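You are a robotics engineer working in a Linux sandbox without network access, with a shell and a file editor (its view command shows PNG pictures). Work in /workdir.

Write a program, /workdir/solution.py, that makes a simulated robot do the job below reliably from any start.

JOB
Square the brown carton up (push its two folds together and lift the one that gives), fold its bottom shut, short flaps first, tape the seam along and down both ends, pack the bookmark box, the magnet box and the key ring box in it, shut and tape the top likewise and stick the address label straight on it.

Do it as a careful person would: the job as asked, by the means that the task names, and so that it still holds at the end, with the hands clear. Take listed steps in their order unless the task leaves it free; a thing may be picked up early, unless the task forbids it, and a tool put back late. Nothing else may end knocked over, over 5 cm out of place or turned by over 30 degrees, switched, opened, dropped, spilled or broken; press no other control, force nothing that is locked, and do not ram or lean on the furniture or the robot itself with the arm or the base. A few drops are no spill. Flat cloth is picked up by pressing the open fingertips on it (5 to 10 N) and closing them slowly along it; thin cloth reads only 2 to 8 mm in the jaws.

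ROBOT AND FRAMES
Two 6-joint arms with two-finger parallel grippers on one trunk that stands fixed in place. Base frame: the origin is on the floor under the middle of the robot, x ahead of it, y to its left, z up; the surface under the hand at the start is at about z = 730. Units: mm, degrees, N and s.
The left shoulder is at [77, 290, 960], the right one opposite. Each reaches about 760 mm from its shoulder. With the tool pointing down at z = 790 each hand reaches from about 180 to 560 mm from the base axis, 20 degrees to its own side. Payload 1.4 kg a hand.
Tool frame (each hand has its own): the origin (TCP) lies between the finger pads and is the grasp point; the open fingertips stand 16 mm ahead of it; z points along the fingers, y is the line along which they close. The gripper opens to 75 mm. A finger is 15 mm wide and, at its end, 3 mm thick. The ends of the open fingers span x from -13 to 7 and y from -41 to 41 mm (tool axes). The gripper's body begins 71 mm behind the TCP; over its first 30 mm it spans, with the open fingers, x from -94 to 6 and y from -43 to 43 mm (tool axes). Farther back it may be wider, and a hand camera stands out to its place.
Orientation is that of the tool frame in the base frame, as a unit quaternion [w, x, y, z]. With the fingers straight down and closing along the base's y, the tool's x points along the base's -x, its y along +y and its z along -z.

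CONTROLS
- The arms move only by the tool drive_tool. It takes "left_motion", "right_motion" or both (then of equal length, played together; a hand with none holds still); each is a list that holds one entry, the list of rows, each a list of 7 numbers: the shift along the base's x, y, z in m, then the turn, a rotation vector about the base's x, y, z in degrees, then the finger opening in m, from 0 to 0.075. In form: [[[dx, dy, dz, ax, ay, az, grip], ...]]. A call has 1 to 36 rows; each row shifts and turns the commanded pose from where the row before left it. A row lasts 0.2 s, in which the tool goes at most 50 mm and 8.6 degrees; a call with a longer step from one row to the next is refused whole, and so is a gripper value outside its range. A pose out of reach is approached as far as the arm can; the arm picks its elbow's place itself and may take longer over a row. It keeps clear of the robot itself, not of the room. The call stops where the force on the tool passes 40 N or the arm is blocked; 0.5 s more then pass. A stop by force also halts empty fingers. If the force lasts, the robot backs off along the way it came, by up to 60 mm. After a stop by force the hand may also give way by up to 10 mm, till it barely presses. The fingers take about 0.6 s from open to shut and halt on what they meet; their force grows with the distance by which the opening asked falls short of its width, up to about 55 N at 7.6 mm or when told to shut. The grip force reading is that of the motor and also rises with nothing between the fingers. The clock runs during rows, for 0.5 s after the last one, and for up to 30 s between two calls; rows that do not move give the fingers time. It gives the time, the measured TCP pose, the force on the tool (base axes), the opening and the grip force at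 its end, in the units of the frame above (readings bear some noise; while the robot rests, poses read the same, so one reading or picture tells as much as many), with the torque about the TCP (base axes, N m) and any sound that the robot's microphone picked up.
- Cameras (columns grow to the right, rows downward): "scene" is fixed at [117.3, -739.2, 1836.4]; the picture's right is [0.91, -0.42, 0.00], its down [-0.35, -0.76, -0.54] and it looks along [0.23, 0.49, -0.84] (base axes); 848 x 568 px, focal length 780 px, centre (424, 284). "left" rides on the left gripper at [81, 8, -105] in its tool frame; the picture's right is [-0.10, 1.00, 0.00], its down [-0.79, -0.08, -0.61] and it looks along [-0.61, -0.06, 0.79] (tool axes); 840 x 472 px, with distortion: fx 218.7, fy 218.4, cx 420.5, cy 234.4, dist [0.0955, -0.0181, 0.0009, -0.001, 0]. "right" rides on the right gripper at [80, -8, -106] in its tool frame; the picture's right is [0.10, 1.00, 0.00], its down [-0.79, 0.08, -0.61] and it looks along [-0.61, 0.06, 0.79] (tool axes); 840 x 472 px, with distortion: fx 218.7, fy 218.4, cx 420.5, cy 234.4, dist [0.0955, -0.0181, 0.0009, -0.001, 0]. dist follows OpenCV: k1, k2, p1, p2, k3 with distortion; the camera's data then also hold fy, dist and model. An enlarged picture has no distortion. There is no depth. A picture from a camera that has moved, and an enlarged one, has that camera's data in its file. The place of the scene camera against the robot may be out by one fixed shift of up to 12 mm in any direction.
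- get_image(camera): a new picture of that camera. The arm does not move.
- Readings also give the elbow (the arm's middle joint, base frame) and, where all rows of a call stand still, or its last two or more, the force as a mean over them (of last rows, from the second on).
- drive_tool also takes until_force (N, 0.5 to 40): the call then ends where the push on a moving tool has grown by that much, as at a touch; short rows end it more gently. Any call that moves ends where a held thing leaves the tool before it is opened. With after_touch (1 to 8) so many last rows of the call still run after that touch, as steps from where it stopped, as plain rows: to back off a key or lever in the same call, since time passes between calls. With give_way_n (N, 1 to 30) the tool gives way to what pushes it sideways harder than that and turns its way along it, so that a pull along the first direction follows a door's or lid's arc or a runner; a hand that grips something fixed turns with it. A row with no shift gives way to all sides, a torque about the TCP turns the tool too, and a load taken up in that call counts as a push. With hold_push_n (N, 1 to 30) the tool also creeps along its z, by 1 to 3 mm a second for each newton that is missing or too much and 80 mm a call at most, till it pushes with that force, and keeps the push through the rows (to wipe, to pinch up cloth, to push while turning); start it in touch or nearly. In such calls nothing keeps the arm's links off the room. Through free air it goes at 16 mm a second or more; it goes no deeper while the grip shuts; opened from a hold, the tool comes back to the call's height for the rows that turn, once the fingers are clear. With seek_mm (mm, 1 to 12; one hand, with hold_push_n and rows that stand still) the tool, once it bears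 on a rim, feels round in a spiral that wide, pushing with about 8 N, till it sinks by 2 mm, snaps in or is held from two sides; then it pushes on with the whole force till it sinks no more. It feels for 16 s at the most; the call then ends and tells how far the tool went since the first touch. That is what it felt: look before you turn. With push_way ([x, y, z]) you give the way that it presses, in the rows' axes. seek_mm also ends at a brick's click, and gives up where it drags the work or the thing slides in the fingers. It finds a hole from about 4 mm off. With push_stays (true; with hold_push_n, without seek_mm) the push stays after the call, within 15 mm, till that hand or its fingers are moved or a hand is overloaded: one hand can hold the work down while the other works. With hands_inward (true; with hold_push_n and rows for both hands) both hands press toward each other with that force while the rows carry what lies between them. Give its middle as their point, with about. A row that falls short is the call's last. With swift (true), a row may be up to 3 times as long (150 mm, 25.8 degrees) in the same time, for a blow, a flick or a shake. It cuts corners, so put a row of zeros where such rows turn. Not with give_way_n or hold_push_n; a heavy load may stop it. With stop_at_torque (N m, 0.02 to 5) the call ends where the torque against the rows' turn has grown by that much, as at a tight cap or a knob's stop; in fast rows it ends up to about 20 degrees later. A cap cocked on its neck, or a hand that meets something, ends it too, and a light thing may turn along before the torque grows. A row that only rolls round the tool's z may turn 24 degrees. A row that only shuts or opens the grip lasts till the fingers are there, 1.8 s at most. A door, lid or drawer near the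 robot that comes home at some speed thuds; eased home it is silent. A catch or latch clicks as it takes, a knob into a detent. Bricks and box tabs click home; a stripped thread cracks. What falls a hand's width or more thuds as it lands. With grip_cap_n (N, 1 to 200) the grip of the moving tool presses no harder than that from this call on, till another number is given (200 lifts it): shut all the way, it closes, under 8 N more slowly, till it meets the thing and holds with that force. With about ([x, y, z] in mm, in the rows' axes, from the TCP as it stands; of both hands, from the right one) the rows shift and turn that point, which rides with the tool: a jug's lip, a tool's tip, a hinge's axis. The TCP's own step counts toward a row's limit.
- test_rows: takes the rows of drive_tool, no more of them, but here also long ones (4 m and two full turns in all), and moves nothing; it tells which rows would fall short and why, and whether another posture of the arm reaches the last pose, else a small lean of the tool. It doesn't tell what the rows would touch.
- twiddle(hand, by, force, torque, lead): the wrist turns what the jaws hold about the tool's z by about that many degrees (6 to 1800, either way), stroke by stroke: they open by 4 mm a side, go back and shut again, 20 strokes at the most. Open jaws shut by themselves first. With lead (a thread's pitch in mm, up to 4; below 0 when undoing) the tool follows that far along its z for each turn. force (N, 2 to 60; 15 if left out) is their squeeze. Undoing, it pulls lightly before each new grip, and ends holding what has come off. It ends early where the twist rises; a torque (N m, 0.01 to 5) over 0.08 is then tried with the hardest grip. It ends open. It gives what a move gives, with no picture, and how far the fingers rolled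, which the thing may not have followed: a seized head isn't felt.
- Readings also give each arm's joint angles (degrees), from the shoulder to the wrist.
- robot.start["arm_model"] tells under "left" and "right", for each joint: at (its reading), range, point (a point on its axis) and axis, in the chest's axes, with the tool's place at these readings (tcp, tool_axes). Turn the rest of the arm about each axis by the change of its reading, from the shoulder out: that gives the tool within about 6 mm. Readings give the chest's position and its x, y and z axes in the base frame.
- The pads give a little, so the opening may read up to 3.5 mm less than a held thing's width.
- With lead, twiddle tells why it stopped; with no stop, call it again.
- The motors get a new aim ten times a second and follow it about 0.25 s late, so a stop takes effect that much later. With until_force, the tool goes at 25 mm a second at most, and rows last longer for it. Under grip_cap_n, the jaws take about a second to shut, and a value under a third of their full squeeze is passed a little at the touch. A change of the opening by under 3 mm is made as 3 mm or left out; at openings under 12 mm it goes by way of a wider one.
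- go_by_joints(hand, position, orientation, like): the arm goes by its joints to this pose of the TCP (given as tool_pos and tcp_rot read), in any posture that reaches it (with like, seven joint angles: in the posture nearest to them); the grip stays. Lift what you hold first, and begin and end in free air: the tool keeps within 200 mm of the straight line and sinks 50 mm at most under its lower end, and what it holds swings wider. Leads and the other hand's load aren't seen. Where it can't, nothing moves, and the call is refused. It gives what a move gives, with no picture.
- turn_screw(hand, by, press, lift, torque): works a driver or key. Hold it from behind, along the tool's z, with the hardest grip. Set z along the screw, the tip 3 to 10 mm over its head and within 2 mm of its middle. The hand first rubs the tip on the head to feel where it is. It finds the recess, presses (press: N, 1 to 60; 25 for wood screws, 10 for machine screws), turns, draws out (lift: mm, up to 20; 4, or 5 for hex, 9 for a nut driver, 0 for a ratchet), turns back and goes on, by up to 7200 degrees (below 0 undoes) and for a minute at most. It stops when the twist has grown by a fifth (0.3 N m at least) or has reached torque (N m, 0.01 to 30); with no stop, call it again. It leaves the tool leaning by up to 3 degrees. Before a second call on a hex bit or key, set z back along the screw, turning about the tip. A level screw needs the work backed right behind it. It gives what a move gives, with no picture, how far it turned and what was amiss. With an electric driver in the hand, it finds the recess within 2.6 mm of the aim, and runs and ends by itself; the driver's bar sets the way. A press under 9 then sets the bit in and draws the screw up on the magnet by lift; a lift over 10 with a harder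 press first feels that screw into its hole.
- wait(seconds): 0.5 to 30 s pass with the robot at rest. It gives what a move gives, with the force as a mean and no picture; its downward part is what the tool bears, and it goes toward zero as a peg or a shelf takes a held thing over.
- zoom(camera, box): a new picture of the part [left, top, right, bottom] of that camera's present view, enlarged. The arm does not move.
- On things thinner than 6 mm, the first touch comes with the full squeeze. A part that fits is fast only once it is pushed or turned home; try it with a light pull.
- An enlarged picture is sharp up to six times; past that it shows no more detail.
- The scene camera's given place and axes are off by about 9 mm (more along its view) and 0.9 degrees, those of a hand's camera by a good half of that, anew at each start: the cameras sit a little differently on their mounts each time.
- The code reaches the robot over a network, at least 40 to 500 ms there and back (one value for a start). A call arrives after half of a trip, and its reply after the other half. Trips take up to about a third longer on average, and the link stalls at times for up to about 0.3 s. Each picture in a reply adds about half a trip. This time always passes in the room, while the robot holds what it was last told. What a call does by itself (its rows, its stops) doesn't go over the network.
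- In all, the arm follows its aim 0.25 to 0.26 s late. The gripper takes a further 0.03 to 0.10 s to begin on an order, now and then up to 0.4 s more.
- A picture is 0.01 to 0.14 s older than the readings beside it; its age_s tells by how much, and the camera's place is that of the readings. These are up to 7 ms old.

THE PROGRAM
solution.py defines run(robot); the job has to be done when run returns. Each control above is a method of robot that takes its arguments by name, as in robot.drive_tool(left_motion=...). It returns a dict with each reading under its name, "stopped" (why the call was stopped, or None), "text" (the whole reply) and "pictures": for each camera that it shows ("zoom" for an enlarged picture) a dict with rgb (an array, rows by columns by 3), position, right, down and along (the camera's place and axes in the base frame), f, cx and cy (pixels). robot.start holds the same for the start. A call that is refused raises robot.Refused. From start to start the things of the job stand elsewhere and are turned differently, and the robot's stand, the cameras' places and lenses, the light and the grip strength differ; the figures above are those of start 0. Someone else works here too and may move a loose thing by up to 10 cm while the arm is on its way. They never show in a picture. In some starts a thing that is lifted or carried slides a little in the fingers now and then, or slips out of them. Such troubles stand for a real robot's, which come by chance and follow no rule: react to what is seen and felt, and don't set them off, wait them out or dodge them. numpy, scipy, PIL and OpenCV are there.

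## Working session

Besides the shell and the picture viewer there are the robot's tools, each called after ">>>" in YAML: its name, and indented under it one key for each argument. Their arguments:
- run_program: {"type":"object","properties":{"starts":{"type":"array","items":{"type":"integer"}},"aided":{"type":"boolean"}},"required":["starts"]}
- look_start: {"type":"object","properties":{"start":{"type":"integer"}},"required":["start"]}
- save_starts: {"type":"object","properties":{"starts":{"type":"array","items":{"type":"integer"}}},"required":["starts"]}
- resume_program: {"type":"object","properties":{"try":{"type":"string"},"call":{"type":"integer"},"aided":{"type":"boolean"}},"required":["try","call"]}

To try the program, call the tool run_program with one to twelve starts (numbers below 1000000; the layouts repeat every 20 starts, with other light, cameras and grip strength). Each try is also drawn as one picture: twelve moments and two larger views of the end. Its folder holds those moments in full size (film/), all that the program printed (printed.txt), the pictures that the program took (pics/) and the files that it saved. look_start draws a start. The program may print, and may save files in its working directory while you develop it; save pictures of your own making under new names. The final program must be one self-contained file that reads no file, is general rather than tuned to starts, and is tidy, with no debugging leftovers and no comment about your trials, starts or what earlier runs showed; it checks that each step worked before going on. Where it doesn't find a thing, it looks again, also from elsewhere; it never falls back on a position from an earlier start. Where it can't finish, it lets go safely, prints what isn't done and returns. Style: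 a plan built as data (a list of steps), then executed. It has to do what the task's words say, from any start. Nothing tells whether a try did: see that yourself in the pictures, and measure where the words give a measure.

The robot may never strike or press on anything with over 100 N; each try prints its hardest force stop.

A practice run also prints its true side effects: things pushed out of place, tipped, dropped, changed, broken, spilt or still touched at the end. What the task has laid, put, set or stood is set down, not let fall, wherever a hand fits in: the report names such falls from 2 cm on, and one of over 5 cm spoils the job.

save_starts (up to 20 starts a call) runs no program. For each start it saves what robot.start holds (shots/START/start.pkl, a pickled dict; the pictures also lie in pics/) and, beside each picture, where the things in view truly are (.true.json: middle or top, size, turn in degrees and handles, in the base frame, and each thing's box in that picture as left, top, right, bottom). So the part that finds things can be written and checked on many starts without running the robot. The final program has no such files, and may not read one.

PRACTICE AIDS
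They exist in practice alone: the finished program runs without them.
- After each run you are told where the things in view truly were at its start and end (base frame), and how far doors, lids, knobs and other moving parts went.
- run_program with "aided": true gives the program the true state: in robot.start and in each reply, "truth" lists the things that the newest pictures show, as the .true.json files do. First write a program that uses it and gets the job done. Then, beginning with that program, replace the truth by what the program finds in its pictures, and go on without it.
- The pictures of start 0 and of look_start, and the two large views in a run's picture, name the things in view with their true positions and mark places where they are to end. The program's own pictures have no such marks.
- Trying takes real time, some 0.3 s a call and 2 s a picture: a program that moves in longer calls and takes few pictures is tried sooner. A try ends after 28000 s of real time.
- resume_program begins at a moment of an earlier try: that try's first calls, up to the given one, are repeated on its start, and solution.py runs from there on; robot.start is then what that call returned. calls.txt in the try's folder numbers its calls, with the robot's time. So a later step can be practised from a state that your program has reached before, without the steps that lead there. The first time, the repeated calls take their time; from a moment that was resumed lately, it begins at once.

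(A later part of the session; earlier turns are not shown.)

```bash
cd /workdir/fin && wc -l *.py && cat g_clear.py
```

```text
   243 a_geometry.py
   439 b_rig.py
   240 c_sight.py
   339 d_things.py
   260 e_find.py
   277 f_job.py
   303 g_clear.py
   301 h_open.py
   271 i_fold.py
   171 j_tape.py
   177 k_turn.py
    86 l_pack.py
   175 m_label.py
   109 z_plan.py
  3391 total


# ---------------------------------------------------------------- picking things up and making room

WORK_EDGE = 85  # the carton is worked on to the right of this y
GUN_EDGE = -520  # the tape gun waits to the right of this y
GRASP_HEIGHT = 22
LEAN_LIFT = 0.6  # mm per degree, which keeps the lower finger off the table
Grasp = namedtuple("Grasp", "tilt offset flip lean rise", defaults=(0,))
Grasp.__doc__ = """How a box is taken across its width: the tool's tilt and place along it, its heading, its
lean across it, and how much higher than usual it stays."""
BOX_GRASPS = [Grasp(*values, lean) for lean in (0, 12, -12) for values in nearest_first(both_ways(10, 4), (0, 15, -15), (0, 180))]


def box_aim(box, grasp):
    """The open hand round a box."""
    height = box.floor + GRASP_HEIGHT - 0.1 * abs(grasp.tilt) + LEAN_LIFT * abs(grasp.lean) + grasp.rise
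    rotation = box.rotation @ rx(grasp.lean) @ leaning(grasp.flip, grasp.tilt)
    return Aim(at_height(box.at(grasp.offset, 0, 0), height), rotation, min(75.0, box.size[1] + 18 + 0.5 * abs(grasp.lean)))


def grasp_ease(job, hand, name, box, grasp, floor):
    aim = box_aim(box, grasp)
    least = job.rig.ease([{hand: aim}, {hand: aim.up(60)}], [name], floor)
    if box.floor < TABLE_Z + 15:
        tips = np.array([aim.point + aim.rotation @ (x, y * (aim.grip / 2 + 3), 0) for x in (-15, 3) for y in (1, -1)])
        least = min(least, gaps(tips, stacked([job.things["table"].desk()])).min())
    return least


def pick_box(job, hand, name, grasp):
    rig = job.rig
    job.approach(name, {hand: box_aim(job.things[name], grasp).up(60).gripping(75.0)})
    box = job.things[name]
    aim = box_aim(box, grasp)
    rig.move({hand: aim.up(38)})
    rig.settle(hand)
    if rig.move({hand: aim}, speed=5, touch=7):
        rig.move({hand: aim.up(60)})
        job.find(name, hand)
        raise Trouble(f"the fingers met something beside the {name}")
    rig.settle(hand)
    rig.grip([hand], 0.0, 14)
    if not -7 < rig[hand].gap() - box.size[1] < 3 + 0.5 * abs(grasp.lean):
        rig.grip([hand], aim.grip)
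        rig.move({hand: aim.up(60)})
        raise Trouble(f"the {name} is not between the fingers")
    job.take(hand, name, box_aim(box, grasp._replace(lean=0)).up(LEAN_LIFT * abs(grasp.lean)), box.size[1] - 2)
    lift_off(job, hand)


def lift_off(job, hand):
    """Raises the hand's load, drawing it away from anything that overhangs it."""
    arm = job.rig[hand]
    ways = ([arm.aim.up(18), arm.aim.moved((x, y, 30)), arm.aim.moved((x, y, 55))] for x, y in nearest_first((0, -12, -24), both_ways(12, 2)))
    way = best(ways, lambda aims, floor: job.rig.ease([{hand: aim, "cargo": {hand: arm.cargo}} for aim in aims[1:]], (), floor), 12)[0]
    job.rig.move(*({hand: aim} for aim in way), speed=12)


def way_out(aim):
    """Two aims that take the open hand off a thing. A finger that lies under it is drawn out first."""
    if abs(aim.rotation[2, 1]) < 0.7:
        return [aim.up(45), aim.up(80)]
    drawn = aim.moved(-45 * unit(at_height(aim.rotation[:, 2], 0)))
    return [drawn, drawn.up(70)]


def set_down(job, hand, target):
    """Lowers what the hand holds onto the target's place and lets go of it."""
    rig, arm = job.rig, job.rig[hand]
    aim = arm.cargo.aim_for(target)
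    rig.move({hand: aim.up(14)}, speed=12)
    arm.correct(0.85, UP)
    rig.move({hand: aim.up(6)}, speed=4)
    rig.move({hand: aim}, speed=3, grip_cap_n=14)
    opening = min(75.0, job.loads[hand].gap + (38 if isinstance(target, Gun) else 20))
    job.leave(hand, target)
    rig.grip([hand], opening)
    rig.move(*({hand: stage} for stage in way_out(arm.aim)), loose=True)


def put_back(job, hand):
    """Sets the hand's load down where it was taken from."""
    origin = job.loads[hand].origin
    job.rig.travel({hand: job.rig[hand].cargo.aim_for(origin).up(60)}, speed=30)
    set_down(job, hand, origin)


def move_box(job, hand, name, target, grasp):
    rig = job.rig
    job.park(OTHER[hand])
    pick_box(job, hand, name, grasp)
    there = box_aim(target, grasp._replace(lean=0))
    rig.travel({hand: there.up(55).gripping(0.0)}, speed=30)
    set_down(job, hand, target)
    rig.grip([hand], 75.0)
    if not job.glance(name, [hand]):
        job.find(name, hand)


def box_grasps(job, hand, name, box, least=2):
    """The grasps by which a hand can take a box, each with its margin."""
    grasps = ((grasp, grasp_ease(job, hand, name, box, grasp, least)) for grasp in BOX_GRASPS)
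    return ((grasp, margin) for grasp, margin in grasps if margin > least)


def best_move(job, hand, name, targets, enough=12):
    """The first of the targets that a box can be moved to with ease: the target and grasp, and the margin."""
    grasps = list(itertools.islice(box_grasps(job, hand, name, job.things[name]), 30))

    def score(option, floor):
        target, (grasp, margin) = option
        return margin if margin <= floor else min(margin, grasp_ease(job, hand, name, target, grasp._replace(lean=0), floor))

    option, margin = best(itertools.product(targets, grasps), score, min(enough, max([0] + [m for _, m in grasps])))
    return option and (option[0], option[1][0]), margin


def box_places(job, name):
    """Free places for a box left of the work, the most out of the way first."""
    box, table = job.things[name], job.things["table"]
    solids, places = job.rig.solids("table", name), []
    for x, y, yaw in itertools.product(range(30, 400, 15), range(-220, 170, 12), (0, 90, 30, -30)):
        place = box.laid(table, table.at(x, y, 0), yaw)
        local = (place.outline - table.centre) @ table.rotation
        if place.floor > TABLE_Z + 15:
            safe = local[:, 0].max() < 205 and x < 165 and local[:, 1].min() > 5 and y > 45
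        else:
            safe = table.overhang(place.outline) < 12 and gaps(place.outline, stacked([table.desk()])).min() > 12
        jaws = np.array([place.at(k, side * (box.size[1] / 2 + 14), 0) for k in (-15, 15) for side in (1, -1)])
        if (safe and place.outline[:, 1].min() > WORK_EDGE + 15 and place.centre[0] > 215
                and gaps(place.outline, solids).min() > 19 and gaps(jaws, solids).min() > 10):
            places.append((max(-y, y / 2 + 60) + 0.15 * x + 0.2 * abs(yaw), place))
    places = [place for _, place in sorted(places, key=lambda entry: entry[0])][:120]
    return [place.placed(place.centre, place.yaw + flip) for place in places for flip in (0, 180)]


def staging(job, names):
    """Moves that get these boxes out of the way one after the other, or None."""
    before, moves = dict(job.things), []
    for name in names:
        move, margin = best_move(job, LEFT, name, box_places(job, name))
        if margin < 2:
            break
        moves.append((name, *move))
        job.things[name] = move[0]
    job.things.update(before)
    return moves if len(moves) == len(names) else None


def clearing(job, names):
    """The fewest moves that get these boxes out of the way."""
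    for order in (order for count in range(4) for order in itertools.permutations(BOXES, count)):
        moves = staging(job, order) if set(names) <= set(order) else None
        if moves is not None:
            return moves
    raise Trouble("there is no room to set the boxes aside")


def pass_on(job, hand, name, handy):
    """Has a hand lay a box at a place that is handy for the other hand."""
    spots = nearest_first(both_ways(25, 5), both_ways(20, 3), (0, 25, 50))
    places = (job.things[name].laid(job.things["table"], vec(350 + x, y, 0), yaw * SIDE[hand]) for x, y, yaw in spots)
    places = list(itertools.islice((place for place in places if job.space(place, name) > 22 and handy(place)), 12))
    move, margin = best_move(job, hand, name, [place.placed(place.centre, place.yaw + flip) for place in places for flip in (0, 180)])
    if margin < 2:
        raise Trouble(f"the {name} can't be taken where it lies")
    move_box(job, hand, name, *move)


def clear_boxes(job):
    """Has the left hand set aside the boxes that lie in the carton's way. The right hand passes it those that it can't take."""
    for _ in range(3):
        in_the_way = [name for name in BOXES if job.things[name].outline[:, 1].min() < WORK_EDGE]
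        near = [name for name in in_the_way if any(box_grasps(job, LEFT, name, job.things[name]))]
        for name, target, grasp in clearing(job, near):
            move_box(job, LEFT, name, target, grasp)
        for name in sorted(set(in_the_way) - set(near)):
            pass_on(job, RIGHT, name, lambda place: any(box_grasps(job, LEFT, name, place, 12)))


# -- the tape gun

GunGrasp = namedtuple("GunGrasp", "along tilt roll lean")
GunGrasp.__doc__ = "Where along its handle the gun is taken, and the tool's tilt along it, its roll, and its lean across it."
WORKING_GRASP = GunGrasp(-38, 18, 180, 0)
FLAT_LEAN = 68  # reaches farthest, and lets the gun be turned over
GUN_GRASPS = [GunGrasp(*values, lean) for lean in (0, 22, -22, FLAT_LEAN, -FLAT_LEAN)
              for values in nearest_first((-66, -88, -110), (14, 2, 26, -10, 40, -25, -40), (0, 180))]


def gun_aim(gun, grasp):
    """The open hand round the gun's handle, with the lower finger clear of the table."""
    rotation = gun.rotation @ rx(grasp.lean - gun.over) @ leaning(0, grasp.tilt, grasp.roll)
    return Aim(gun.at(grasp.along, -17, 0), rotation, 60.0).up(0.08 * abs(grasp.lean)).back(0.08 * abs(grasp.lean))


def gun_ease(job, gun, grasp, floor):
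    aim = gun_aim(gun, grasp)
    return job.rig.ease([{RIGHT: stage, "at": gun} for stage in (aim, *way_out(aim))], [GUN], floor)


def pick_gun(job, grasp):
    rig = job.rig
    job.approach(GUN, {RIGHT: way_out(gun_aim(job.things[GUN], grasp))[-1].gripping(75.0)})
    aim = gun_aim(job.things[GUN], grasp)
    near, clear = ({RIGHT: stage} for stage in way_out(aim))
    rig.move(near)
    rig.settle(RIGHT)
    if rig.move({RIGHT: aim}, speed=5, touch=7):
        rig.move(near, clear)
        raise Trouble("the fingers met something beside the tape gun's handle")
    rig.settle(RIGHT)
    rig.grip([RIGHT], 0.0)
    if not 17 < rig[RIGHT].gap() < 26 + min(20, 0.5 * abs(wrap(grasp.lean - job.things[GUN].over, 0, 180))):
        rig.grip([RIGHT], aim.grip)
        rig.move(near, clear)
        raise Trouble("the tape gun's handle is not between the fingers")
    job.take(RIGHT, GUN, rig[RIGHT].here(), 22)


def turned_grasp(grasp, gun, target):
    """A grasp of the gun once that lies as the target does; None if the hand would then come from below."""
    lean = wrap(90 * round(grasp.lean / 90) + target.over - gun.over) if target.over != gun.over else grasp.lean
    return grasp._replace(lean=float(np.clip(lean, -FLAT_LEAN, FLAT_LEAN))) if abs(lean) <= 90 else None


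def gun_move(job, gun, targets):
    """The first of the targets that a gun can be moved to, with the grasp as it is before and after; and the margin."""
    leeway = np.clip(-job.space(gun, GUN, overhang=200), 0, 12)  # where it lies against something, the fingers may touch that too
    grasps = [(grasp, leeway + gun_ease(job, gun, grasp, 2 - leeway)) for grasp in GUN_GRASPS
              if gun.at(grasp.along, -17, 0)[2] > TABLE_Z + 25]
    grasps = [(grasp, margin) for grasp, margin in grasps if margin > 2]
    moves = ((target, grasp, turned_grasp(grasp, gun, target), margin) for target in targets for grasp, margin in grasps)
    move, margin = best((move for move in moves if move[2]), lambda move, floor: min(move[3], gun_ease(job, move[0], move[2], floor)),
                        min(11, max([0] + [margin for _, margin in grasps])))
    return move and move[:3], margin


def shift_gun(job, targets):
    """Moves the gun to one of the targets: just off the table, unless it has to be turned over or to pass something."""
    rig, gun = job.rig, job.things[GUN]
    move, margin = gun_move(job, gun, targets)
    if margin < 2:
        raise Trouble("there is no room to move the tape gun")
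    target, before, after = move
    low = gun.over == target.over and min(job.space(stage, GUN, overhang=200) for stage in between(gun, target, 8)) > 0
    pick_gun(job, before)
    job.gun_home = job.gun_home or job.loads[RIGHT].origin
    there = gun_aim(target, after).gripping(0.0)
    if low:
        rig.move({RIGHT: rig[RIGHT].aim.up(18)}, {RIGHT: there.up(18)}, speed=10, turn=4)
    else:
        lift_off(job, RIGHT)
        rig.travel({RIGHT: there.up(75)}, speed=20)
        rig.move({RIGHT: there.up(35)}, speed=8)
        rig[RIGHT].cargo = target.seen_from(there)
    set_down(job, RIGHT, target)
    job.find(GUN, RIGHT)


def readiness(job, gun, floor=0):
    """By what margin the gun lies out of the carton's way, and so that it can be taken for taping."""
    if gun.over != FACE_UP:
        return -100
    least = min(job.space(gun, GUN, overhang=70) / 2, 12 + (GUN_EDGE - gun.outline[:, 1].max()) / 5)
    for grasp in (GUN_GRASPS[0], WORKING_GRASP):
        least = min(least, gun_ease(job, gun, grasp, floor)) if least > floor else least
    return least


def lies_ready(job):
    return readiness(job, job.things[GUN]) > 0


def stopovers(job, ready):
    """Free places between the gun and where it is to lie ready, from which it can be moved on to there."""
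    gun = job.things[GUN]
    for over, stage, turn in itertools.product(dict.fromkeys((FACE_UP, gun.over)), between(gun, ready, 3)[::-1], both_ways(30, 6)[:-1]):
        place = resting_gun(stage.centre, ready.yaw + turn, over)
        onward = [ready] if over == FACE_UP else [ready.placed(ready.centre, ready.yaw + turn) for turn in both_ways(30, 2)]
        if job.space(place, GUN, overhang=70) > 10 and gun_move(job, place, onward)[1] > 10:
            yield place


def ready_gun(job):
    """Lays the gun ready for taping, in as many moves as that takes."""
    job.find(GUN, RIGHT)
    spots = itertools.product(range(280, 480, 20), range(-700, -520, 10), (35, 45, 55))
    places = sorted((resting_gun(vec(x, y, 0), yaw) for x, y, yaw in spots), key=partial(displacement, job.gun_home or job.things[GUN]))
    for _ in range(5):
        if job.gun_home is not None and lies_ready(job):
            return
        ready = choose(places, partial(readiness, job), "lay the tape gun ready", enough=11.5)
        shift_gun(job, itertools.chain([ready], stopovers(job, ready)))
    raise Trouble("the tape gun does not come to lie ready")


def return_gun(job):
    job.find(GUN, RIGHT)
    shift_gun(job, [job.gun_home])
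    if displacement(job.things[GUN], job.gun_home) > 25:
        raise Trouble("the tape gun is not where it was to be set down")
```

```bash
cd /workdir/fin && cat b_rig.py
```

```text
# ---------------------------------------------------------------- the arms

NO_PUSH = vec(0, 0, 0)
FINGER = np.array([[x, 1.5 + (16 - z) * 0.13, z, 1.5 + (16 - z) * 0.13] for z in (14, 7, -2, -13, -27, -44, -63)
                   for x in np.linspace(4, -11 - (16 - z) * 0.9, 3 + (16 - z) // 20)])
GRIPPER = np.array([[x, y, -86, 17] for x in (-80, -56, -32, -8) for y in (-29, 0, 29)]
                   + [[-2, y, -68, 12] for y in (-24, 0, 24)]
                   + [[-44, 0, -122, 34], [0, 0, -118, 14], [30, 0, -118, 14], [58, 0, -116, 14]], float)
TOOL_BALLS, ARM_BALLS = 2 * len(FINGER) + len(GRIPPER) + 1, 16
ARMS_APART = 20  # what the robot itself wants between its arms, beyond their bulk
SLIGHT = (7, 3)  # by so many mm and degrees a row may fall short
REACH_PER_DEGREE = vec(9, 9, 6, 4.5, 3.2, 2.2)
PLATE_FRONT, PLATE_Z = 161, (796, 860)  # the plate on which the arms stand
ROBOT_BODY = [spanning((-160, -420, PLATE_Z[0]), (PLATE_FRONT, 420, PLATE_Z[1])), spanning((-80, -45, 850), (10, 45, 1900)),
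              spanning((-140, -150, 0), (95, 150, 800)), *(spanning((10, y - 50, 850), (112, y + 50, 980)) for y in (300, -300))]
OWN_BODY = stacked(ROBOT_BODY)


@dataclass(frozen=True)
class Aim:
    """Where a hand is to be, and with what force it is to push there at a point of the tool."""
    tcp: np.ndarray
    rotation: np.ndarray
    grip: float
    push: np.ndarray = field(default_factory=NO_PUSH.copy)
    at: np.ndarray = field(default_factory=TIP.copy)

    @property
    def point(self):
        return self.tcp + self.rotation @ self.at

    def moved(self, shift):
        return replace(self, tcp=self.tcp + shift, push=NO_PUSH)

    def up(self, height):
        return self.moved(height * UP)

    def back(self, length):
        return self.moved(-length * self.rotation[:, 2])

    def gripping(self, grip):
        return replace(self, grip=grip)

    def pushing(self, force):
        return replace(self, push=np.asarray(force, float))

    def toward(self, other, share):
        def mix(a, b):
            return a + (b - a) * share
        rotation = spin(turn_of(other.rotation @ self.rotation.T) * share) @ self.rotation
        return Aim(mix(self.tcp, other.tcp), rotation, other.grip, mix(self.push, other.push), mix(self.at, other.at))


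def tip_at(point, rotation, grip=0.0, at=TIP):
    return Aim(point - rotation @ at, rotation, grip, at=at)


def balls(hand, links, grip, cargo=None):
    """The bulk of an arm, as rows of x, y, z and radius."""
    finger = FINGER + (0, grip / 2, 0, 0)
    tool = [finger, finger * (1, -1, 1, 1), GRIPPER, [[84, 8 * SIDE[hand], -110, 22]]]
    tool = np.vstack(tool if cargo is None else tool + [cargo.bulk])
    tool[:, :3] = tool[:, :3] @ links.rotation.T + links.tcp
    _, shoulder, elbow, forearm_end, wrist, _ = links.points
    along, motor = links.frames[2][:, 0], links.frames[3][:, 2]
    arm = [(*wrist, 35), (*(wrist + 60 * motor), 40), (*((wrist + forearm_end) / 2 + 20 * motor), 32), (*elbow, 58)]
    arm += [(*(forearm_end - d * along), 38 if d in (0, 240) else 34) for d in range(0, 241, 40)]
    arm += [(*(shoulder + (elbow - shoulder) * share), 42) for share in (0, 0.2, 0.4, 0.6, 0.8)]
    return np.vstack([tool, arm])


def apart(a, b):
    return (cdist(a[:, :3], b[:, :3]) - a[:, 3:] - b[:, 3]).min()


class Arm:
    """One arm: its model, what it was last told, and what it holds."""

    def __init__(self, hand, start):
        picture = start["pictures"][hand]
        self.hand, self.reading = hand, start
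        tcp, rotation = self.sent = self.read_pose()
        facing = axes(np.array(picture["along"]), np.array(picture["right"]))
        self.model = ArmModel(hand, rotation.T @ (picture["position"] - tcp), rotation.T @ facing)
        self.trim = np.zeros(6)
        self.cargo = None  # what it holds, in the tool frame
        self.aim = Aim(tcp, rotation, 75.0)
        self.aim = self.here()

    def read(self, name):
        return self.reading[f"{self.hand}_{name}"]

    def read_pose(self):
        w, x, y, z = self.read("tcp_rot")
        return vec(*self.read("tool_pos")), Rotation.from_quat([x, y, z, w]).as_matrix()

    def read_joints(self):
        return vec(*self.read("joint angles"))[[0, 1, 3, 4, 5, 6]]

    def loaded_joints(self):
        """The joints as read, less what the links bend under the load and the push."""
        q = self.read_joints()
        return q - self.model.flex * self.torques(q, self.aim)

    def joints(self):
        q = self.loaded_joints()
        return q + self.model.error(q)

    def pose(self, q=None):
        return self.model.links(self.joints() if q is None else q)[3:]

    def here(self):
        """The aim that asks for nothing but the present pose."""
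        return Aim(*self.pose(), self.aim.grip, at=self.aim.at)

    def gap(self):
        return float(np.clip(self.read("finger_gap"), 0, 75))

    def bulk(self, q=None, grip=None):
        links = self.model.links(self.joints() if q is None else q)
        return balls(self.hand, links, self.gap() if grip is None else grip, self.cargo)

    def room(self, q, grip, own, solids, give=0.0):
        """The distance of the arm's bulk from the solids, and from the robot's body as the robot reckons it from the command."""
        least = (gaps(own[:-5, :3], solids) - own[:-5, 3]).min()
        if not np.any(give) and (gaps(own[:-5, :3], OWN_BODY) - own[:-5, 3]).min() > 50:
            return least
        read = balls(self.hand, chain(self.hand, q - self.model.error(q) + give), grip)[:-5]
        return min(least, (gaps(read[:, :3], OWN_BODY) - read[:, 3]).min() - 2)

    def solve(self, aim):
        """True joint angles for an aim, and how many degrees they stay off the limits; 3 mm of reach count as one."""
        q, spare = self.model.inverse(aim.tcp, aim.rotation)
        if q is None:
            return None, spare / 3
        q_read = q - self.model.offsets
        return q, min((q_read - LIMITS[:, 0]).min(), (LIMITS[:, 1] - q_read).min(), spare / 3)

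    def torques(self, q, aim):
        """What the joints have to bear for the load and the push."""
        links = self.model.links(q)
        torque = joint_torques(links, aim.point, aim.push)
        if self.cargo is not None:
            torque += joint_torques(links, self.cargo.carried(aim).at(*self.cargo.balance), self.cargo.weight * UP)
        return torque

    def give(self, q, aim):
        """How far joints and links give under the load and the push."""
        return self.torques(q, aim) * (np.degrees(1 / STIFFNESS) + self.model.flex)

    def command(self, aim):
        """The pose to ask for, so that the hand truly gets to the aim."""
        q, margin = self.solve(aim)
        if margin < -4:
            raise Trouble(f"the {self.hand} hand can't reach {aim.tcp.round()}")
        return forward(self.hand, q - self.model.error(q) + self.trim + self.give(q, aim))

    def correct(self, share, blocked=NO_PUSH):
        """Trims the command by a share of what the hand is off, except along a blocked direction."""
        aim = self.aim.moved(blocked * np.dot(self.here().point - self.aim.point, blocked))
        wanted = self.solve(aim)[0]
        if wanted is not None:
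            self.trim = self.trim + share * (wanted - self.joints())


class Rig:
    """Moves the arms in true coordinates, round the things that stand in the room."""

    def __init__(self, robot):
        self.robot = robot
        self.arms = {hand: Arm(hand, robot.start) for hand in HANDS}
        self.things = {}
        self.heard = []
        self.random = np.random.default_rng(0)

    def __getitem__(self, hand):
        return self.arms[hand]

    def solids(self, *without, extra=()):
        standing = [b for name, thing in self.things.items() if name not in without for b in thing.blocks()]
        return stacked(ROBOT_BODY + standing + list(extra))

    def take_reading(self, reply):
        for arm in self.arms.values():
            arm.reading = {name: value for name, value in reply.items() if name.startswith(arm.hand + "_")}
        self.heard += re.findall(r"[a-z]+", " ".join(re.findall(r"heard: (.*)", reply["text"])))

    # -- straight moves

    def send(self, tracks, **options):
        """Plays equally long lists of aims. Gives the reason for a stop, if any."""
        poses = {hand: [self[hand].sent] + [self[hand].command(aim) for aim in track] for hand, track in tracks.items()}
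        count = len(next(iter(tracks.values())))
        plan = []
        for i in range(count):
            ends = {hand: (Aim(*poses[hand][i], 0), Aim(*poses[hand][i + 1], tracks[hand][i].grip)) for hand in tracks}
            parts = max(rows_between(a, b, 49, 8.5) for a, b in ends.values())
            plan += [(i, {hand: a.toward(b, (k + 1) / parts) for hand, (a, b) in ends.items()}) for k in range(parts)]
        for first in range(0, len(plan), 36):
            batch = plan[first:first + 36]
            lines = {hand: [Aim(*self[hand].sent, 0)] + [row[hand] for _, row in batch] for hand in tracks}
            motions = {f"{hand}_motion": [[row_of(a, b) for a, b in zip(line, line[1:])]]
                       for hand, line in lines.items()}
            reply = self.robot.drive_tool(**motions, **options)
            self.take_reading(reply)
            stop = reply["stopped"] or next((line for line in reply["text"].splitlines() if "out of reach" in line), None)
            shorts = np.array(re.findall(r"\(row (\d+):.*?short by ([0-9.]+) mm and ([0-9.]+) degrees", reply["text"]), float)
            slight = not reply["stopped"] and len(shorts) and (shorts[:, 1:] <= SLIGHT).all()
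            played = int(shorts[0, 0]) if slight else len(batch)
            reached = batch[played - 1][0]
            for hand, line in lines.items():
                self.book(self[hand], line[:played + 1], tracks[hand][reached], stop if not slight or f"{hand} hand" in stop else None)
                self[hand].aim = tracks[hand][reached] if slight else self[hand].aim
            if slight:
                return self.send({hand: track[reached + 1:] for hand, track in tracks.items()}, **options) if reached + 1 < count else None
            if stop:
                for hand in set(HANDS) - set(tracks):
                    self[hand].sent = self[hand].read_pose()
                return stop
        return None

    def brace(self, hand):
        """A stop slackens the idle hand too: this takes its push or its load up again."""
        if any(self[hand].aim.push) or self[hand].cargo is not None:
            self.send({hand: [self[hand].aim]})

    @staticmethod
    def book(arm, line, aim, stop):
        """Notes where a call has left the commanded pose."""
        if not stop:
            arm.sent, arm.aim = (line[-1].tcp, line[-1].rotation), aim
            return
        arm.sent = arm.read_pose()
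        if "on the row's line" in stop:
            spots = [a.toward(b, share) for a, b in zip(line, line[1:]) for share in np.linspace(0, 1, 11)]
            nearest = min(spots, key=lambda spot: norm(spot.tcp - arm.sent[0]))
            arm.sent = nearest.tcp, nearest.rotation
        short = re.match(rf"{arm.hand} hand out of reach.*\(row (\d+):.* short by ([0-9.]+) mm", stop)
        if short and norm(arm.sent[0] - line[int(short[1])].tcp) > float(short[2]) + 6:  # it leans on something
            last, before = line[int(short[1])], line[int(short[1]) - 1]
            reached = last.toward(before, min(1, float(short[2]) / max(norm(last.tcp - before.tcp), 1)))
            arm.sent = reached.tcp, reached.rotation
        arm.aim = aim
        arm.aim = arm.here()

    def move(self, *steps, speed=25, turn=7, touch=None, loose=False, **options):
        """Goes straight through the steps, each a dict of aims by hand; speed and turn are per row.

        With touch (N) it ends at a touch and tells whether there was one. With loose, it goes on
        when something that lay between the fingers leaves them.
        """
        latest = {hand: self[hand].aim for step in steps for hand in step}
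        tracks = {hand: [] for hand in latest}
        for step in steps:
            goal = {**latest, **step}
            count = max(rows_between(latest[hand], goal[hand], speed, turn) for hand in goal)
            for hand in goal:
                tracks[hand] += [latest[hand].toward(goal[hand], (i + 1) / count) for i in range(count)]
            latest = goal
        if touch:
            options["until_force"] = touch
        stop, idle = self.send(tracks, **options), set(HANDS) - set(tracks)
        while stop and loose and "left the tool" in stop:
            for hand in idle:
                self.brace(hand)
            done = int(np.argmin(sum(cdist([self[hand].aim.tcp], [aim.tcp for aim in track])[0]
                                     for hand, track in tracks.items())))
            done = min(done + 1, len(next(iter(tracks.values()))) - 1)
            tracks = {hand: track[done:] for hand, track in tracks.items()}
            stop = self.send(tracks, **options)
        if stop and not (touch and "as much as was asked" in stop):
            raise Trouble(stop.split(";")[0])
        for hand in idle if stop else ():
            self.brace(hand)
        return bool(stop)

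    def grip(self, hands, opening, force=200):
        """Opens or shuts the fingers where they are."""
        step = {hand: self[hand].aim.gripping(opening) for hand in hands}
        self.move(step, loose=True, grip_cap_n=force)

    def settle(self, *hands):
        """Makes up for friction in the joints, until the hands are at their aims."""
        for _ in range(2):
            off = [hand for hand in hands if rows_between(self[hand].here(), self[hand].aim, 1.2, 0.7) > 1]
            if not off:
                return
            for hand in off:
                self[hand].correct(0.85)
            self.move({hand: self[hand].aim for hand in off})

    def feel_down(self, hand, depth, force=4):
        """Lowers the hand to a touch and gives the aim there."""
        if not self.move({hand: self[hand].aim.up(-depth)}, speed=4, touch=force):
            raise Trouble(f"the {hand} hand found nothing under it")
        return self[hand].aim

    # -- moves through free air

    def clearance(self, hand, q, grip, solids, other):
        own = self[hand].bulk(q, grip)
        return min(self[hand].room(q, grip, own, solids), apart(own, other) - ARMS_APART)

    def ease(self, moments, without=(), floor=-math.inf):
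        """The least margin over some moments, in mm to anything; a degree to a joint's limit counts as 3.

        A moment is a dict of aims by hand. Under "at" it may have a thing that the fingertips work on:
        to that and to the table, the fingers may come the nearer the nearer their tips are. Under
        "cargo" it may have what the hands hold, by hand.
        """
        least, solved = math.inf, []
        for moment in moments:
            joints = {}
            for hand in moment.keys() & HANDS:
                joints[hand], margin = self[hand].solve(moment[hand])
                least = min(least, 3 * margin if margin > 0 else margin - 200)
                if least <= floor or joints[hand] is None:
                    return least
            solved.append((moment, joints))
        solids, table = self.solids("table", *without), self.things["table"].blocks()
        for moment, joints in solved:
            worked, bulks = stacked(table + (moment["at"].blocks() if "at" in moment else [])), []
            for hand, q in joints.items():
                aim, cargo = moment[hand], moment.get("cargo", {}).get(hand)
                own = balls(hand, self[hand].model.links(q), aim.grip, cargo)
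                depth = np.linalg.norm(((own[:, :3] - aim.tcp) @ aim.rotation - TIP)[:, ::2], axis=1)
                depth[TOOL_BALLS:len(own) - ARM_BALLS] = 0
                close = (gaps(own[:, :3], worked).min(0) - own[:, 3]) * np.maximum(1, 90 / np.maximum(depth, 1))
                give = self[hand].give(q, aim) if any(aim.push) else 0.0
                least = min(least, close[depth > 26].min(), self[hand].room(q, aim.grip, own, solids, give))
                bulks.append(balls(hand, self[hand].model.links(q + give), aim.grip, cargo) if any(aim.push) else own)
            for a, b in itertools.permutations(bulks, 2):
                least = min(least, apart(a, b), apart(a[-ARM_BALLS:], b) - ARMS_APART)
            if least <= floor:
                break
        return least

    def route(self, hand, goal, solids, other, distance, room=28.0):
        """Joint angles of a way that keeps clear of everything and ends at that distance from the other arm, or None."""
        arm = self[hand]
        low, high = LIMITS.T + arm.model.offsets + [[1], [-1]]
        first, (last, margin) = np.clip(arm.joints(), low, high), arm.solve(goal)
        grip = max(goal.grip, arm.gap())
        if margin < -1 or apart(arm.bulk(last, grip), other) < distance:
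            return None
        ends = [(q, self.clearance(hand, q, grip, solids, other) - 3) for q in (first, last)]

        def free(a, b):
            count = math.ceil(span(a, b) / 18)
            for i in self.random.permutation(count):
                q = a + (b - a) * (i + 1) / count
                needed = min(room, *(least + 0.08 * span(q, end) for end, least in ends))
                if self.clearance(hand, q, grip, solids, other) < needed:
                    return False
            return True

        def sample(spread):
            q = first + (last - first) * self.random.random() + spread * (self.random.normal(size=6) * 20 - (0, 12, 0, 0, 0, 0))
            return np.clip(q, np.maximum(low, (-95, -60, 25, -88, 2, -118)), np.minimum(high, (100, 90, 165, 88, 178, 118)))

        return connect(first, last, free, sample)

    def travel(self, goals, without=(), speed=42):
        """Takes the hands to their goals through free air, one after the other."""
        solids = self.solids(*without)
        for order in itertools.permutations(goals):
            bulks, routes = {hand: self[hand].bulk() for hand in HANDS}, {}
            for hand in order:
                routes[hand] = self.route(hand, goals[hand], solids, bulks[OTHER[hand]], 0 if hand == order[-1] else 45)
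                if routes[hand] is None:
                    break
                bulks[hand] = self[hand].bulk(routes[hand][-1], goals[hand].grip)
            else:
                for hand, route in routes.items():
                    self.follow(hand, route, goals[hand], speed)
                return
        raise Blocked(f"no free way for the {' and '.join(goals)} hand")

    def follow(self, hand, route, goal, speed):
        arm, track = self[hand], []
        for a, b in zip(route, route[1:]):
            spots = [Aim(*arm.pose(a + (b - a) * share), goal.grip) for share in np.linspace(0, 1, 9)]
            count = math.ceil(sum(max(norm(u.tcp - v.tcp) / speed, norm(turn_of(u.rotation @ v.rotation.T)) * 5.4 / speed)
                                  for u, v in zip(spots, spots[1:])) + 1e-6)
            track += [Aim(*arm.pose(a + (b - a) * (i + 1) / count), goal.grip) for i in range(count)]
            track.append(track[-1])
        track[-1] = goal
        arm.trim = np.zeros(6)
        shutting = len(track) // 2 * (goal.grip < arm.gap() - 25)  # the robot checks a call with the fingers as they are
        for part in filter(None, (track[:shutting], track[shutting:])):
            stop = self.send({hand: part})
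            if stop:
                raise (Blocked if "the other arm" in stop else Trouble)(stop.split(";")[0])
        if arm.cargo is None and rows_between(Aim(*arm.sent, 0), Aim(*arm.read_pose(), 0), 3, 1.5) > 1:
            arm.sent = arm.read_pose()
            self.move({hand: goal})


def rows_between(a, b, speed, turn):
    angle = norm(turn_of(b.rotation @ a.rotation.T))
    return max(1, math.ceil(max(norm(b.tcp - a.tcp) / speed, angle / turn) - 1e-6))


def row_of(a, b):
    return [*((b.tcp - a.tcp) / 1000).tolist(), *turn_of(b.rotation @ a.rotation.T).tolist(), float(b.grip) / 1000]


def span(a, b):
    """Roughly how far an arm sweeps between two sets of joint angles (mm)."""
    return norm((a - b) * REACH_PER_DEGREE)


def connect(first, last, free, sample, tries=500):
    """Grows a tree of free moves from each end until they meet, then cuts the corners."""
    if free(first, last):
        return [first, last]
    trees = [[first]], [[last]]

    def nearest(tree, q):
        return min(tree, key=lambda branch: span(branch[-1], q))

    for attempt in range(tries):
        side, q = attempt % 2, sample(min(2.0, 0.4 + attempt / 100))
        branch = nearest(trees[side], q)
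        q = branch[-1] + (q - branch[-1]) * min(1, (120 if attempt % 4 > 1 else 400) / max(span(q, branch[-1]), 1))
        if not free(branch[-1], q):
            continue
        trees[side].append(branch + [q])
        rest = nearest(trees[1 - side], q)
        if free(q, rest[-1]):
            way = branch + [q] + rest[::-1]
            way, short, i = way[::-1] if side else way, [first], 0
            while i < len(way) - 1:
                i = next(j for j in range(len(way) - 1, i, -1) if j == i + 1 or free(way[i], way[j]))
                short.append(way[i])
            return short
    return None
```

```bash
cd /workdir/fin && sed -n 150,243p a_geometry.py; diff /tmp/fin_ctx21/a_geometry.py a_geometry.py; diff /tmp/fin_ctx21/b_rig.py b_rig.py
```

```text
# ---------------------------------------------------------------- kinematics

SHOULDER = {LEFT: vec(60, 300, 960), RIGHT: vec(60, -300, 960)}
LIMITS = np.array([[-148, 173], [-88, 118], [2, 175], [-88, 88], [2, 178], [-118, 118]], float)
STIFFNESS = vec(300, 300, 280, 17, 15, 12)  # N m per radian, of the motors
TIP = vec(3, 0, 16)  # the end of the shut fingers, in the tool frame
Chain = namedtuple("Chain", "axes points frames tcp rotation")


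def chain(hand, q, shift=0.0, tilt=np.eye(3)):
    """Joint axes, points on them, link frames and the tool's pose; the shoulder may be shifted and tilted."""
    s, p1 = -SIDE[hand], SHOULDER[hand] + shift
    f1 = tilt @ rz(s * q[0])
    f2 = f1 @ ry(q[1])
    f3 = f2 @ ry(q[2] - 90)
    f4 = f3 @ ry(q[3])
    f5 = f4 @ rz(s * (90 - q[4]))
    f6 = f5 @ rx(s * q[5])
    p2 = p1 + 20 * f1[:, 0]
    p3 = p2 + 264 * f2[:, 2]
    p4 = p3 + 245 * f3[:, 0] + 60 * f3[:, 2]
    p5 = p4 + 74 * f4[:, 0]
    rotation = f6[:, ::-1] * [-1, 1, 1]
    return Chain(np.array([s * f1[:, 2], f1[:, 1], f1[:, 1], f1[:, 1], -s * f4[:, 2], s * f5[:, 0]]),
                 np.array([p1, p2, p3, p4, p5, p5]), (f1, f2, f3, f4, f5),
                 p5 + rotation @ (44, 0, 166.3), rotation)


def forward(hand, q):
    return chain(hand, q)[3:]


def inverse(hand, tcp, rotation):
    """Joint angles for a pose (None well out of reach), and how much farther the arm would stretch (mm)."""
    s = -SIDE[hand]
    wrist = tcp - rotation @ (44, 0, 166.3) - SHOULDER[hand]
    swing = heading(wrist)
    wrist, z = rz(-swing) @ wrist, rz(-swing) @ rotation[:, 2]
    pitch = math.degrees(math.atan2(-z[2], z[0]))
    yaw = math.degrees(math.asin(min(1.0, max(-1.0, z[1]))))
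    c, si = cos_sin(pitch)
    out, high = wrist[0] - 20 - 74 * c, wrist[2] + 74 * si
    upper, fore, span = 264, math.hypot(245, 60), math.hypot(out, high)
    spare = upper + fore - 0.5 - span
    if spare < -30:
        return None, spare
    c = max(-1.0, ((span + min(spare, 0)) ** 2 - upper ** 2 - fore ** 2) / (2 * upper * fore))
    bend = math.acos(c)
    q2 = math.degrees(math.atan2(out, high) - math.atan2(fore * math.sin(bend), upper + fore * c))
    q3 = math.degrees(bend + math.atan2(60, 245))
    rest = (rz(swing) @ ry(pitch) @ rz(yaw)).T @ rotation[:, 1]
    return vec(s * swing, q2, q3, wrap(pitch - q2 - q3 + 90), 90 - s * yaw, s * heading(rest[1:])), spare


def joint_torques(links, point, force, joints=6):
    """What a force at a point of the arm does to the joints before it (N m)."""
    x, y, z = force
    torque = (links.axes * ((point - links.points) @ np.array([[0, -z, y], [z, 0, -x], [-y, x, 0]]))).sum(1) / 1000
    torque[joints:] = 0
    return torque


def weight_torques(hand, q):
    links = chain(hand, q)
    p = links.points
    parts = ((13, (p[1] + p[2]) / 2, 2), (9, (p[2] + p[3]) / 2, 3), (4.5, (p[3] + p[4]) / 2, 4),
             (4, p[4], 5), (7, links.tcp + links.rotation @ (-36, 0, -95), 6))
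    return sum(joint_torques(links, point, -weight * UP, joints) for weight, point, joints in parts)


@dataclass
class ArmModel:
    """How an arm and its camera truly lie, against what is read."""
    hand: str
    mount_at: np.ndarray
    mount_axes: np.ndarray
    offsets: np.ndarray = field(default_factory=lambda: np.zeros(6))
    flex: np.ndarray = field(default_factory=lambda: vec(0, 0.07, 0.02, 0.4, 0.7, 0.1))
    shift: np.ndarray = field(default_factory=lambda: np.zeros(3))
    tilt: np.ndarray = field(default_factory=lambda: ry(-0.9))

    def links(self, q):
        return chain(self.hand, q, self.shift, self.tilt)

    def inverse(self, tcp, rotation):
        shoulder = SHOULDER[self.hand]
        return inverse(self.hand, shoulder + (tcp - shoulder - self.shift) @ self.tilt, self.tilt.T @ rotation)

    def error(self, q):
        return self.offsets + self.flex * weight_torques(self.hand, q)

    def camera(self, q_read):
        tcp, rotation = self.links(q_read + self.error(q_read))[3:]
        return tcp + rotation @ self.mount_at, rotation @ self.mount_axes
183c183
<     """Joint angles for a pose (None out of reach) and their least margin to a limit."""
---
>     """Joint angles for a pose (None well out of reach), and how much farther the arm would stretch (mm)."""
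193,195c193,196
<     c = (span ** 2 - upper ** 2 - fore ** 2) / (2 * upper * fore)
<     if abs(c) > 1:
<         return None, -10 - abs(span - upper - fore) / 3
---
>     spare = upper + fore - 0.5 - span
>     if spare < -30:
>         return None, spare
>     c = max(-1.0, ((span + min(spare, 0)) ** 2 - upper ** 2 - fore ** 2) / (2 * upper * fore))
200,201c201
<     q = vec(s * swing, q2, q3, wrap(pitch - q2 - q3 + 90), 90 - s * yaw, s * heading(rest[1:]))
<     return q, min((q - LIMITS[:, 0]).min(), (LIMITS[:, 1] - q).min(), math.degrees(bend))
---
>     return vec(s * swing, q2, q3, wrap(pitch - q2 - q3 + 90), 90 - s * yaw, s * heading(rest[1:])), spare
134,135c134,135
<         """True joint angles for an aim, and how many degrees they stay off the limits."""
<         q, margin = self.model.inverse(aim.tcp, aim.rotation)
---
>         """True joint angles for an aim, and how many degrees they stay off the limits; 3 mm of reach count as one."""
>         q, spare = self.model.inverse(aim.tcp, aim.rotation)
137c137
<             return None, margin
---
>             return None, spare / 3
139c139
<         return q, min((q_read - LIMITS[:, 0]).min(), (LIMITS[:, 1] - q_read).min(), q[2] - 18)
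---
>         return q, min((q_read - LIMITS[:, 0]).min(), (LIMITS[:, 1] - q_read).min(), spare / 3)
```

```bash
cd /workdir/dev && cat dry3.py | head -120; cat gg.py
```

```text
"""dry3.py FIRST LAST LAYOUTS... : plans steps on a mock from the surveyed state"""
import sys; sys.path.insert(0,'/workdir/dev')
from off import *
import time,traceback,io
mod.DRY=True; mod.print=print=builtins.print
AUDIT=os.environ.get('A')
class Mock:
    class Refused(Exception): pass
    def __init__(s,job): s.job=job; s.rows=0; s.calls=0; s.n=0; s.pics=0; s.truth={}; s.worst={}; s.step=0
    def drive_tool(s,**k):
        rig=s.job.rig; r={**rig[LEFT].reading,**rig[RIGHT].reading,'stopped':None,'text':''}; s.calls+=1
        for h in HANDS:
            if h+'_motion' not in k: continue
            rows=k[h+'_motion'][0]; p,R=rig[h].sent; s.rows+=len(rows); assert 0<len(rows)<=36
            if k.get('until_force') in (4,5,6): rows=rows[:max(1,len(rows)//2)]; r['stopped']="as much as was asked; on the row's line"
            for w in rows:
                assert norm(w[:3])<.0501 and norm(w[3:6])<8.61 and 0<=w[6]<=.075,w
                p=p+np.array(w[:3])*1000; R=spin(w[3:6])@R; r[h+'_finger_gap']=w[6]*1000
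                if AUDIT: s.audit(h,p,R,w[6]*1000)
            if r[h+'_finger_gap']==0:
                f=sys._getframe(); r[h+'_finger_gap']=rig[h].gap() if rig[h].cargo is not None else 3
                while f:
                    if f.f_code.co_name=='pick_box': r[h+'_finger_gap']=BOXES[f.f_locals['name']][0][1]-2
                    if f.f_code.co_name=='pick_gun': r[h+'_finger_gap']=22
                    f=f.f_back
            q,m=inverse(h,p,R); x,y,z,w=Rotation.from_matrix(R).as_quat()
            r.update({h+'_tool_pos':p,h+'_tcp_rot':[w,x,y,z],h+'_joint angles':np.insert(q,2,0)})
        return r
    def audit(s,h,p,R,g):
        arm=s.job.rig[h]; q,m=inverse(h,p,R); m=min(m,(q-LIMITS[:,0]).min(),(LIMITS[:,1]-q).min()); f=sys._getframe(); names=[]
        while f: names.append(f.f_code.co_name); f=f.f_back
        where=next(n for n in names if n not in('audit','drive_tool','send','move','grip','settle','follow','travel','brace','feel_down','<genexpr>','park','view_from','find','approach'))
        def note(k,v):
            if v<s.worst.get((s.step,h[0],k),(99,))[0]: s.worst[s.step,h[0],k]=(v,where)
        if m<0: note('lim',m)
        own=arm.bulk(q+arm.model.error(q),g if g or arm.cargo is None else arm.gap())
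        rd=balls(h,chain(h,q),g)[:-5]
        v=(gaps(rd[:,:3],OWN_BODY)-rd[:,3]).min()
        if v<2: note('body',v)
        for name,t in s.job.things.items():
            if name in('table',CARTON) or (name==GUN and {'pick_gun','set_down'}&set(names)) or (name==FEEDER and 'take_label' in names) or (name in BOXES and ({'pick_box','set_down','lower_into_carton'}&set(names) or s.step>15)): continue
            b=t.blocks()
            if not b: continue
            v=(gaps(own[:-5,:3],stacked(b))-own[:-5,3]).min()
            if v<4: note(name.split()[-1 if name not in BOXES else 0],v)
    def wait(s,**k): return {**s.job.rig[LEFT].reading,**s.job.rig[RIGHT].reading,'stopped':None,'text':''}
class NoView:
    def __init__(s,rig,hand): rig.robot.pics+=1
mod.View=NoView; mod.locate=lambda t,*a,**k: Fit(t,1,1000); mod.refine=mod.locate; Job.accept=mod._accept; Job.sight_load=mod._sight; Rig.settle=lambda *a:None
def _roll(job,stops):
    for stop in stops: job.rig.move({RIGHT: roller_aim(job.rig[RIGHT].cargo, job.carton, stop)}, speed=8, turn=4)
mod.bare=lambda *a:0; mod.roll=_roll; mod.climb=lambda job:_roll(job,[Stop(-125,15,2,RIGHT_END,3.5)])
_cmd=Arm.command; Arm.command=lambda a,aim:_cmd(a,aim.pushing(NO_PUSH)); _tq=Arm.loaded_joints; Arm.loaded_joints=lambda a:a.read_joints()-a.model.flex*a.torques(a.read_joints(),a.aim.pushing(NO_PUSH))
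_route=Rig.route
def route(rig,hand,goal,solids,*a):
    q=rig[hand].solve(goal)[0]
    if AUDIT and q is not None:
        own=rig[hand].bulk(q,goal.grip); v=(gaps(own[:-5,:3],solids)-own[:-5,3]).min(); k=(rig.robot.step,hand[0],'goal')
        if v<rig.robot.worst.get(k,(6,))[0]: rig.robot.worst[k]=(v,sys._getframe(3).f_code.co_name)
    return _route(rig,hand,goal,solids,*a)
Rig.route=route
mod.catch_folds=lambda job,stop,fold: vec(0,0,0)
_choose=mod.choose; CH=[]
def choose(options,score,what,enough=25,least=2):
    t=time.process_time(); o,m=best(options,score,enough)
    if not what.startswith('look') or m<least: CH.append(f'{"".join(w[0] for w in what.split())}:{m:.0f}'+(f'@{o.centre[0]:.0f},{o.centre[1]:.0f},{o.yaw:.0f}' if isinstance(o,Thing) else f'={o}' if isinstance(o,(int,float)) else '')+(f'({time.process_time()-t:.0f}s)' if time.process_time()-t>4 else ''))
    if m<least: raise Trouble('no room to '+what)
    return o
mod.choose=choose
def surveyed(n):
    f=sorted(g for g in glob.glob('/workdir/runs/*/state01_*.pkl') if int(g.split('start')[1].split('/')[0])%20==n and int(g.split('/')[3][:3])>=72)
    if f: return undump(open(f[-1],'rb').read())
    job=obj('072_start6','state01'); T=true_things(n); th=job.things
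    if os.path.exists(f'/tmp/off/things{n}.pkl'):
        L=undump(open(f'/tmp/off/things{n}.pkl','rb').read())
        for t in L:
            name={Feeder:FEEDER,Carton:CARTON,Gun:GUN,Table:'table',Leaflet:'leaflet'}.get(type(t)) or next(k for k in BOXES if BOXES[k][0]==tuple(t.size))
            th[name]=t
        return job
if __name__=='__main__':
  first,last=int(sys.argv[1]),int(sys.argv[2])
  for n in map(int,sys.argv[3:] or range(20)):
    job=surveyed(n) if first==1 else undump(open(f'/tmp/off/dry{n}_{first}.pkl','rb').read()) if os.path.exists(f'/tmp/off/dry{n}_{first}.pkl') else None
    if job is None: continue
    m=job.rig.robot=Mock(upgrade(job)); CH.clear(); t=time.process_time(); res='ok'
    for k in range(first,last+1):
        if os.path.exists(f'/tmp/off/dry{n}_{k+1}.pkl'): os.remove(f'/tmp/off/dry{n}_{k+1}.pkl')
    for k in range(first,last+1):
        m.step=k
        try: PLAN[k].action(job,*PLAN[k].arguments)
        except Exception as e:
            res=f'FAIL {k} {e!r:.90} '+' '.join(f'{f.name}:{f.lineno}' for f in traceback.extract_tb(e.__traceback__)[1:][-4:]); job.rig.robot=None; dump(job,f'/tmp/off/fail{n}.pkl'); break
        job.rig.robot=None; dump(job,f'/tmp/off/dry{n}_{k+1}.pkl'); job.rig.robot=m
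    print(n,res,f'{m.calls}c {m.pics}p {time.process_time()-t:.0f}s',*(CH if os.environ.get('V') or res!='ok' else []),*(f'[{k[0]}{k[1]} {k[2]} {v[0]:.0f} {v[1]}]' for k,v in m.worst.items()),flush=True)
"""gg.py: which gun poses can be brought ready"""
from off import *
job=upgrade(obj('098_start31','state08')); mod.RIG[:]=[job.rig]
import time
def sim(gun):
    out=[]
    def shift(job,targets):
        t,a,b=mod.gun_move(job,targets); job.things[GUN]=t; out.append(f'{tuple(a)}>{t.centre[:2].round().tolist()},{t.yaw:.0f},{t.face_up}')
    mod.shift_gun=shift; mod._Job.find=lambda *a,**k:None
    job.things[GUN]=gun
    try: mod.ready_gun(job)
    except Trouble as e: out.append(str(e))
    return out
for x,y,yaw,up in [(741,-322,98,1),(741,-322,98,0),(741,-322,-82,1),(650,-350,180,1),(600,-350,150,0),(500,-400,-120,1),(500,-400,20,0),(400,-620,35,0),(300,-400,0,1),(300,-400,90,0),(550,-500,-60,0)]:
    t=time.time(); builtins.print(x,y,yaw,up,sim(Gun(vec(x,y,759),rz(yaw)@rx(0 if up else 180),bool(up))),round(time.time()-t,1))
```

```bash
cd /workdir/dev && cat > /tmp/c1.py <<'E'
import sys; sys.path.insert(0,'/workdir/dev')
from dry3 import *
_f=Rig.follow
def follow(rig,hand,route,goal,speed):
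    try: _f(rig,hand,route,goal,speed)
    except Trouble:
        for q in route:
            l=chain(hand,q); print(q.round(),((l.points[4]-l.points[0])@l.frames[0][:,0]).round(),l.tcp.round())
        traceback.print_stack(limit=6)
        raise
Rig.follow=follow
job=undump(open('/tmp/off/dry0_15.pkl','rb').read()); job.rig.robot=Mock(upgrade(job))
PLAN[15].action(job,*PLAN[15].arguments)
E
python3 /tmp/c1.py 2>&1 | head -40
```

```text
  File "/tmp/c1.py", line 13, in <module>
    PLAN[15].action(job,*PLAN[15].arguments)
  File "/tmp/off/solution.py", line 3096, in pack
    pick_box(job, RIGHT, name, packing_grasp(name))
  File "/tmp/off/solution.py", line 1831, in pick_box
    job.approach(name, {hand: box_aim(job.things[name], grasp).up(60).gripping(75.0)})
  File "/tmp/off/solution.py", line 1704, in approach
    self.rig.travel(goals)
  File "/tmp/off/solution.py", line 620, in travel
    self.follow(hand, route, goals[hand], speed)
  File "/tmp/c1.py", line 9, in follow
    traceback.print_stack(limit=6)
[-53. -12. 102.  71.  89.  -3.] 233.0 [ 207. -500. 1039.]
[ -5. -49.  78.  31.  49.  13.] -48.0 [ 147. -191. 1438.]
[ 49.  31. 104.  19.  93.  35.] 405.0 [343.  49. 827.]
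[ 49.  33. 100.  37. 101.  48.] 397.0 [319.  -1. 811.]
Traceback (most recent call last):
  File "/tmp/c1.py", line 13, in <module>
    PLAN[15].action(job,*PLAN[15].arguments)
    ~~~~~~~~~~~~~~~^^^^^^^^^^^^^^^^^^^^^^^^^
  File "/tmp/off/solution.py", line 3096, in pack
    pick_box(job, RIGHT, name, packing_grasp(name))
    ~~~~~~~~^^^^^^^^^^^^^^^^^^^^^^^^^^^^^^^^^^^^^^^
  File "/tmp/off/solution.py", line 1831, in pick_box
    job.approach(name, {hand: box_aim(job.things[name], grasp).up(60).gripping(75.0)})
    ~~~~~~~~~~~~^^^^^^^^^^^^^^^^^^^^^^^^^^^^^^^^^^^^^^^^^^^^^^^^^^^^^^^^^^^^^^^^^^^^^^
  File "/tmp/off/solution.py", line 1704, in approach
    self.rig.travel(goals)
    ~~~~~~~~~~~~~~~^^^^^^^
  File "/tmp/off/solution.py", line 620, in travel
    self.follow(hand, route, goals[hand], speed)
    ~~~~~~~~~~~^^^^^^^^^^^^^^^^^^^^^^^^^^^^^^^^^
  File "/tmp/c1.py", line 5, in follow
    try: _f(rig,hand,route,goal,speed)
         ~~^^^^^^^^^^^^^^^^^^^^^^^^^^^
  File "/tmp/off/solution.py", line 636, in follow
    stop = self.send({hand: part})
  File "/tmp/off/solution.py", line 437, in send
    poses = {hand: [self[hand].sent] + [self[hand].command(aim) for aim in track] for hand, track in tracks.items()}
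                                        ~~~~~~~~~~~~~~~~~~^^^^^
```

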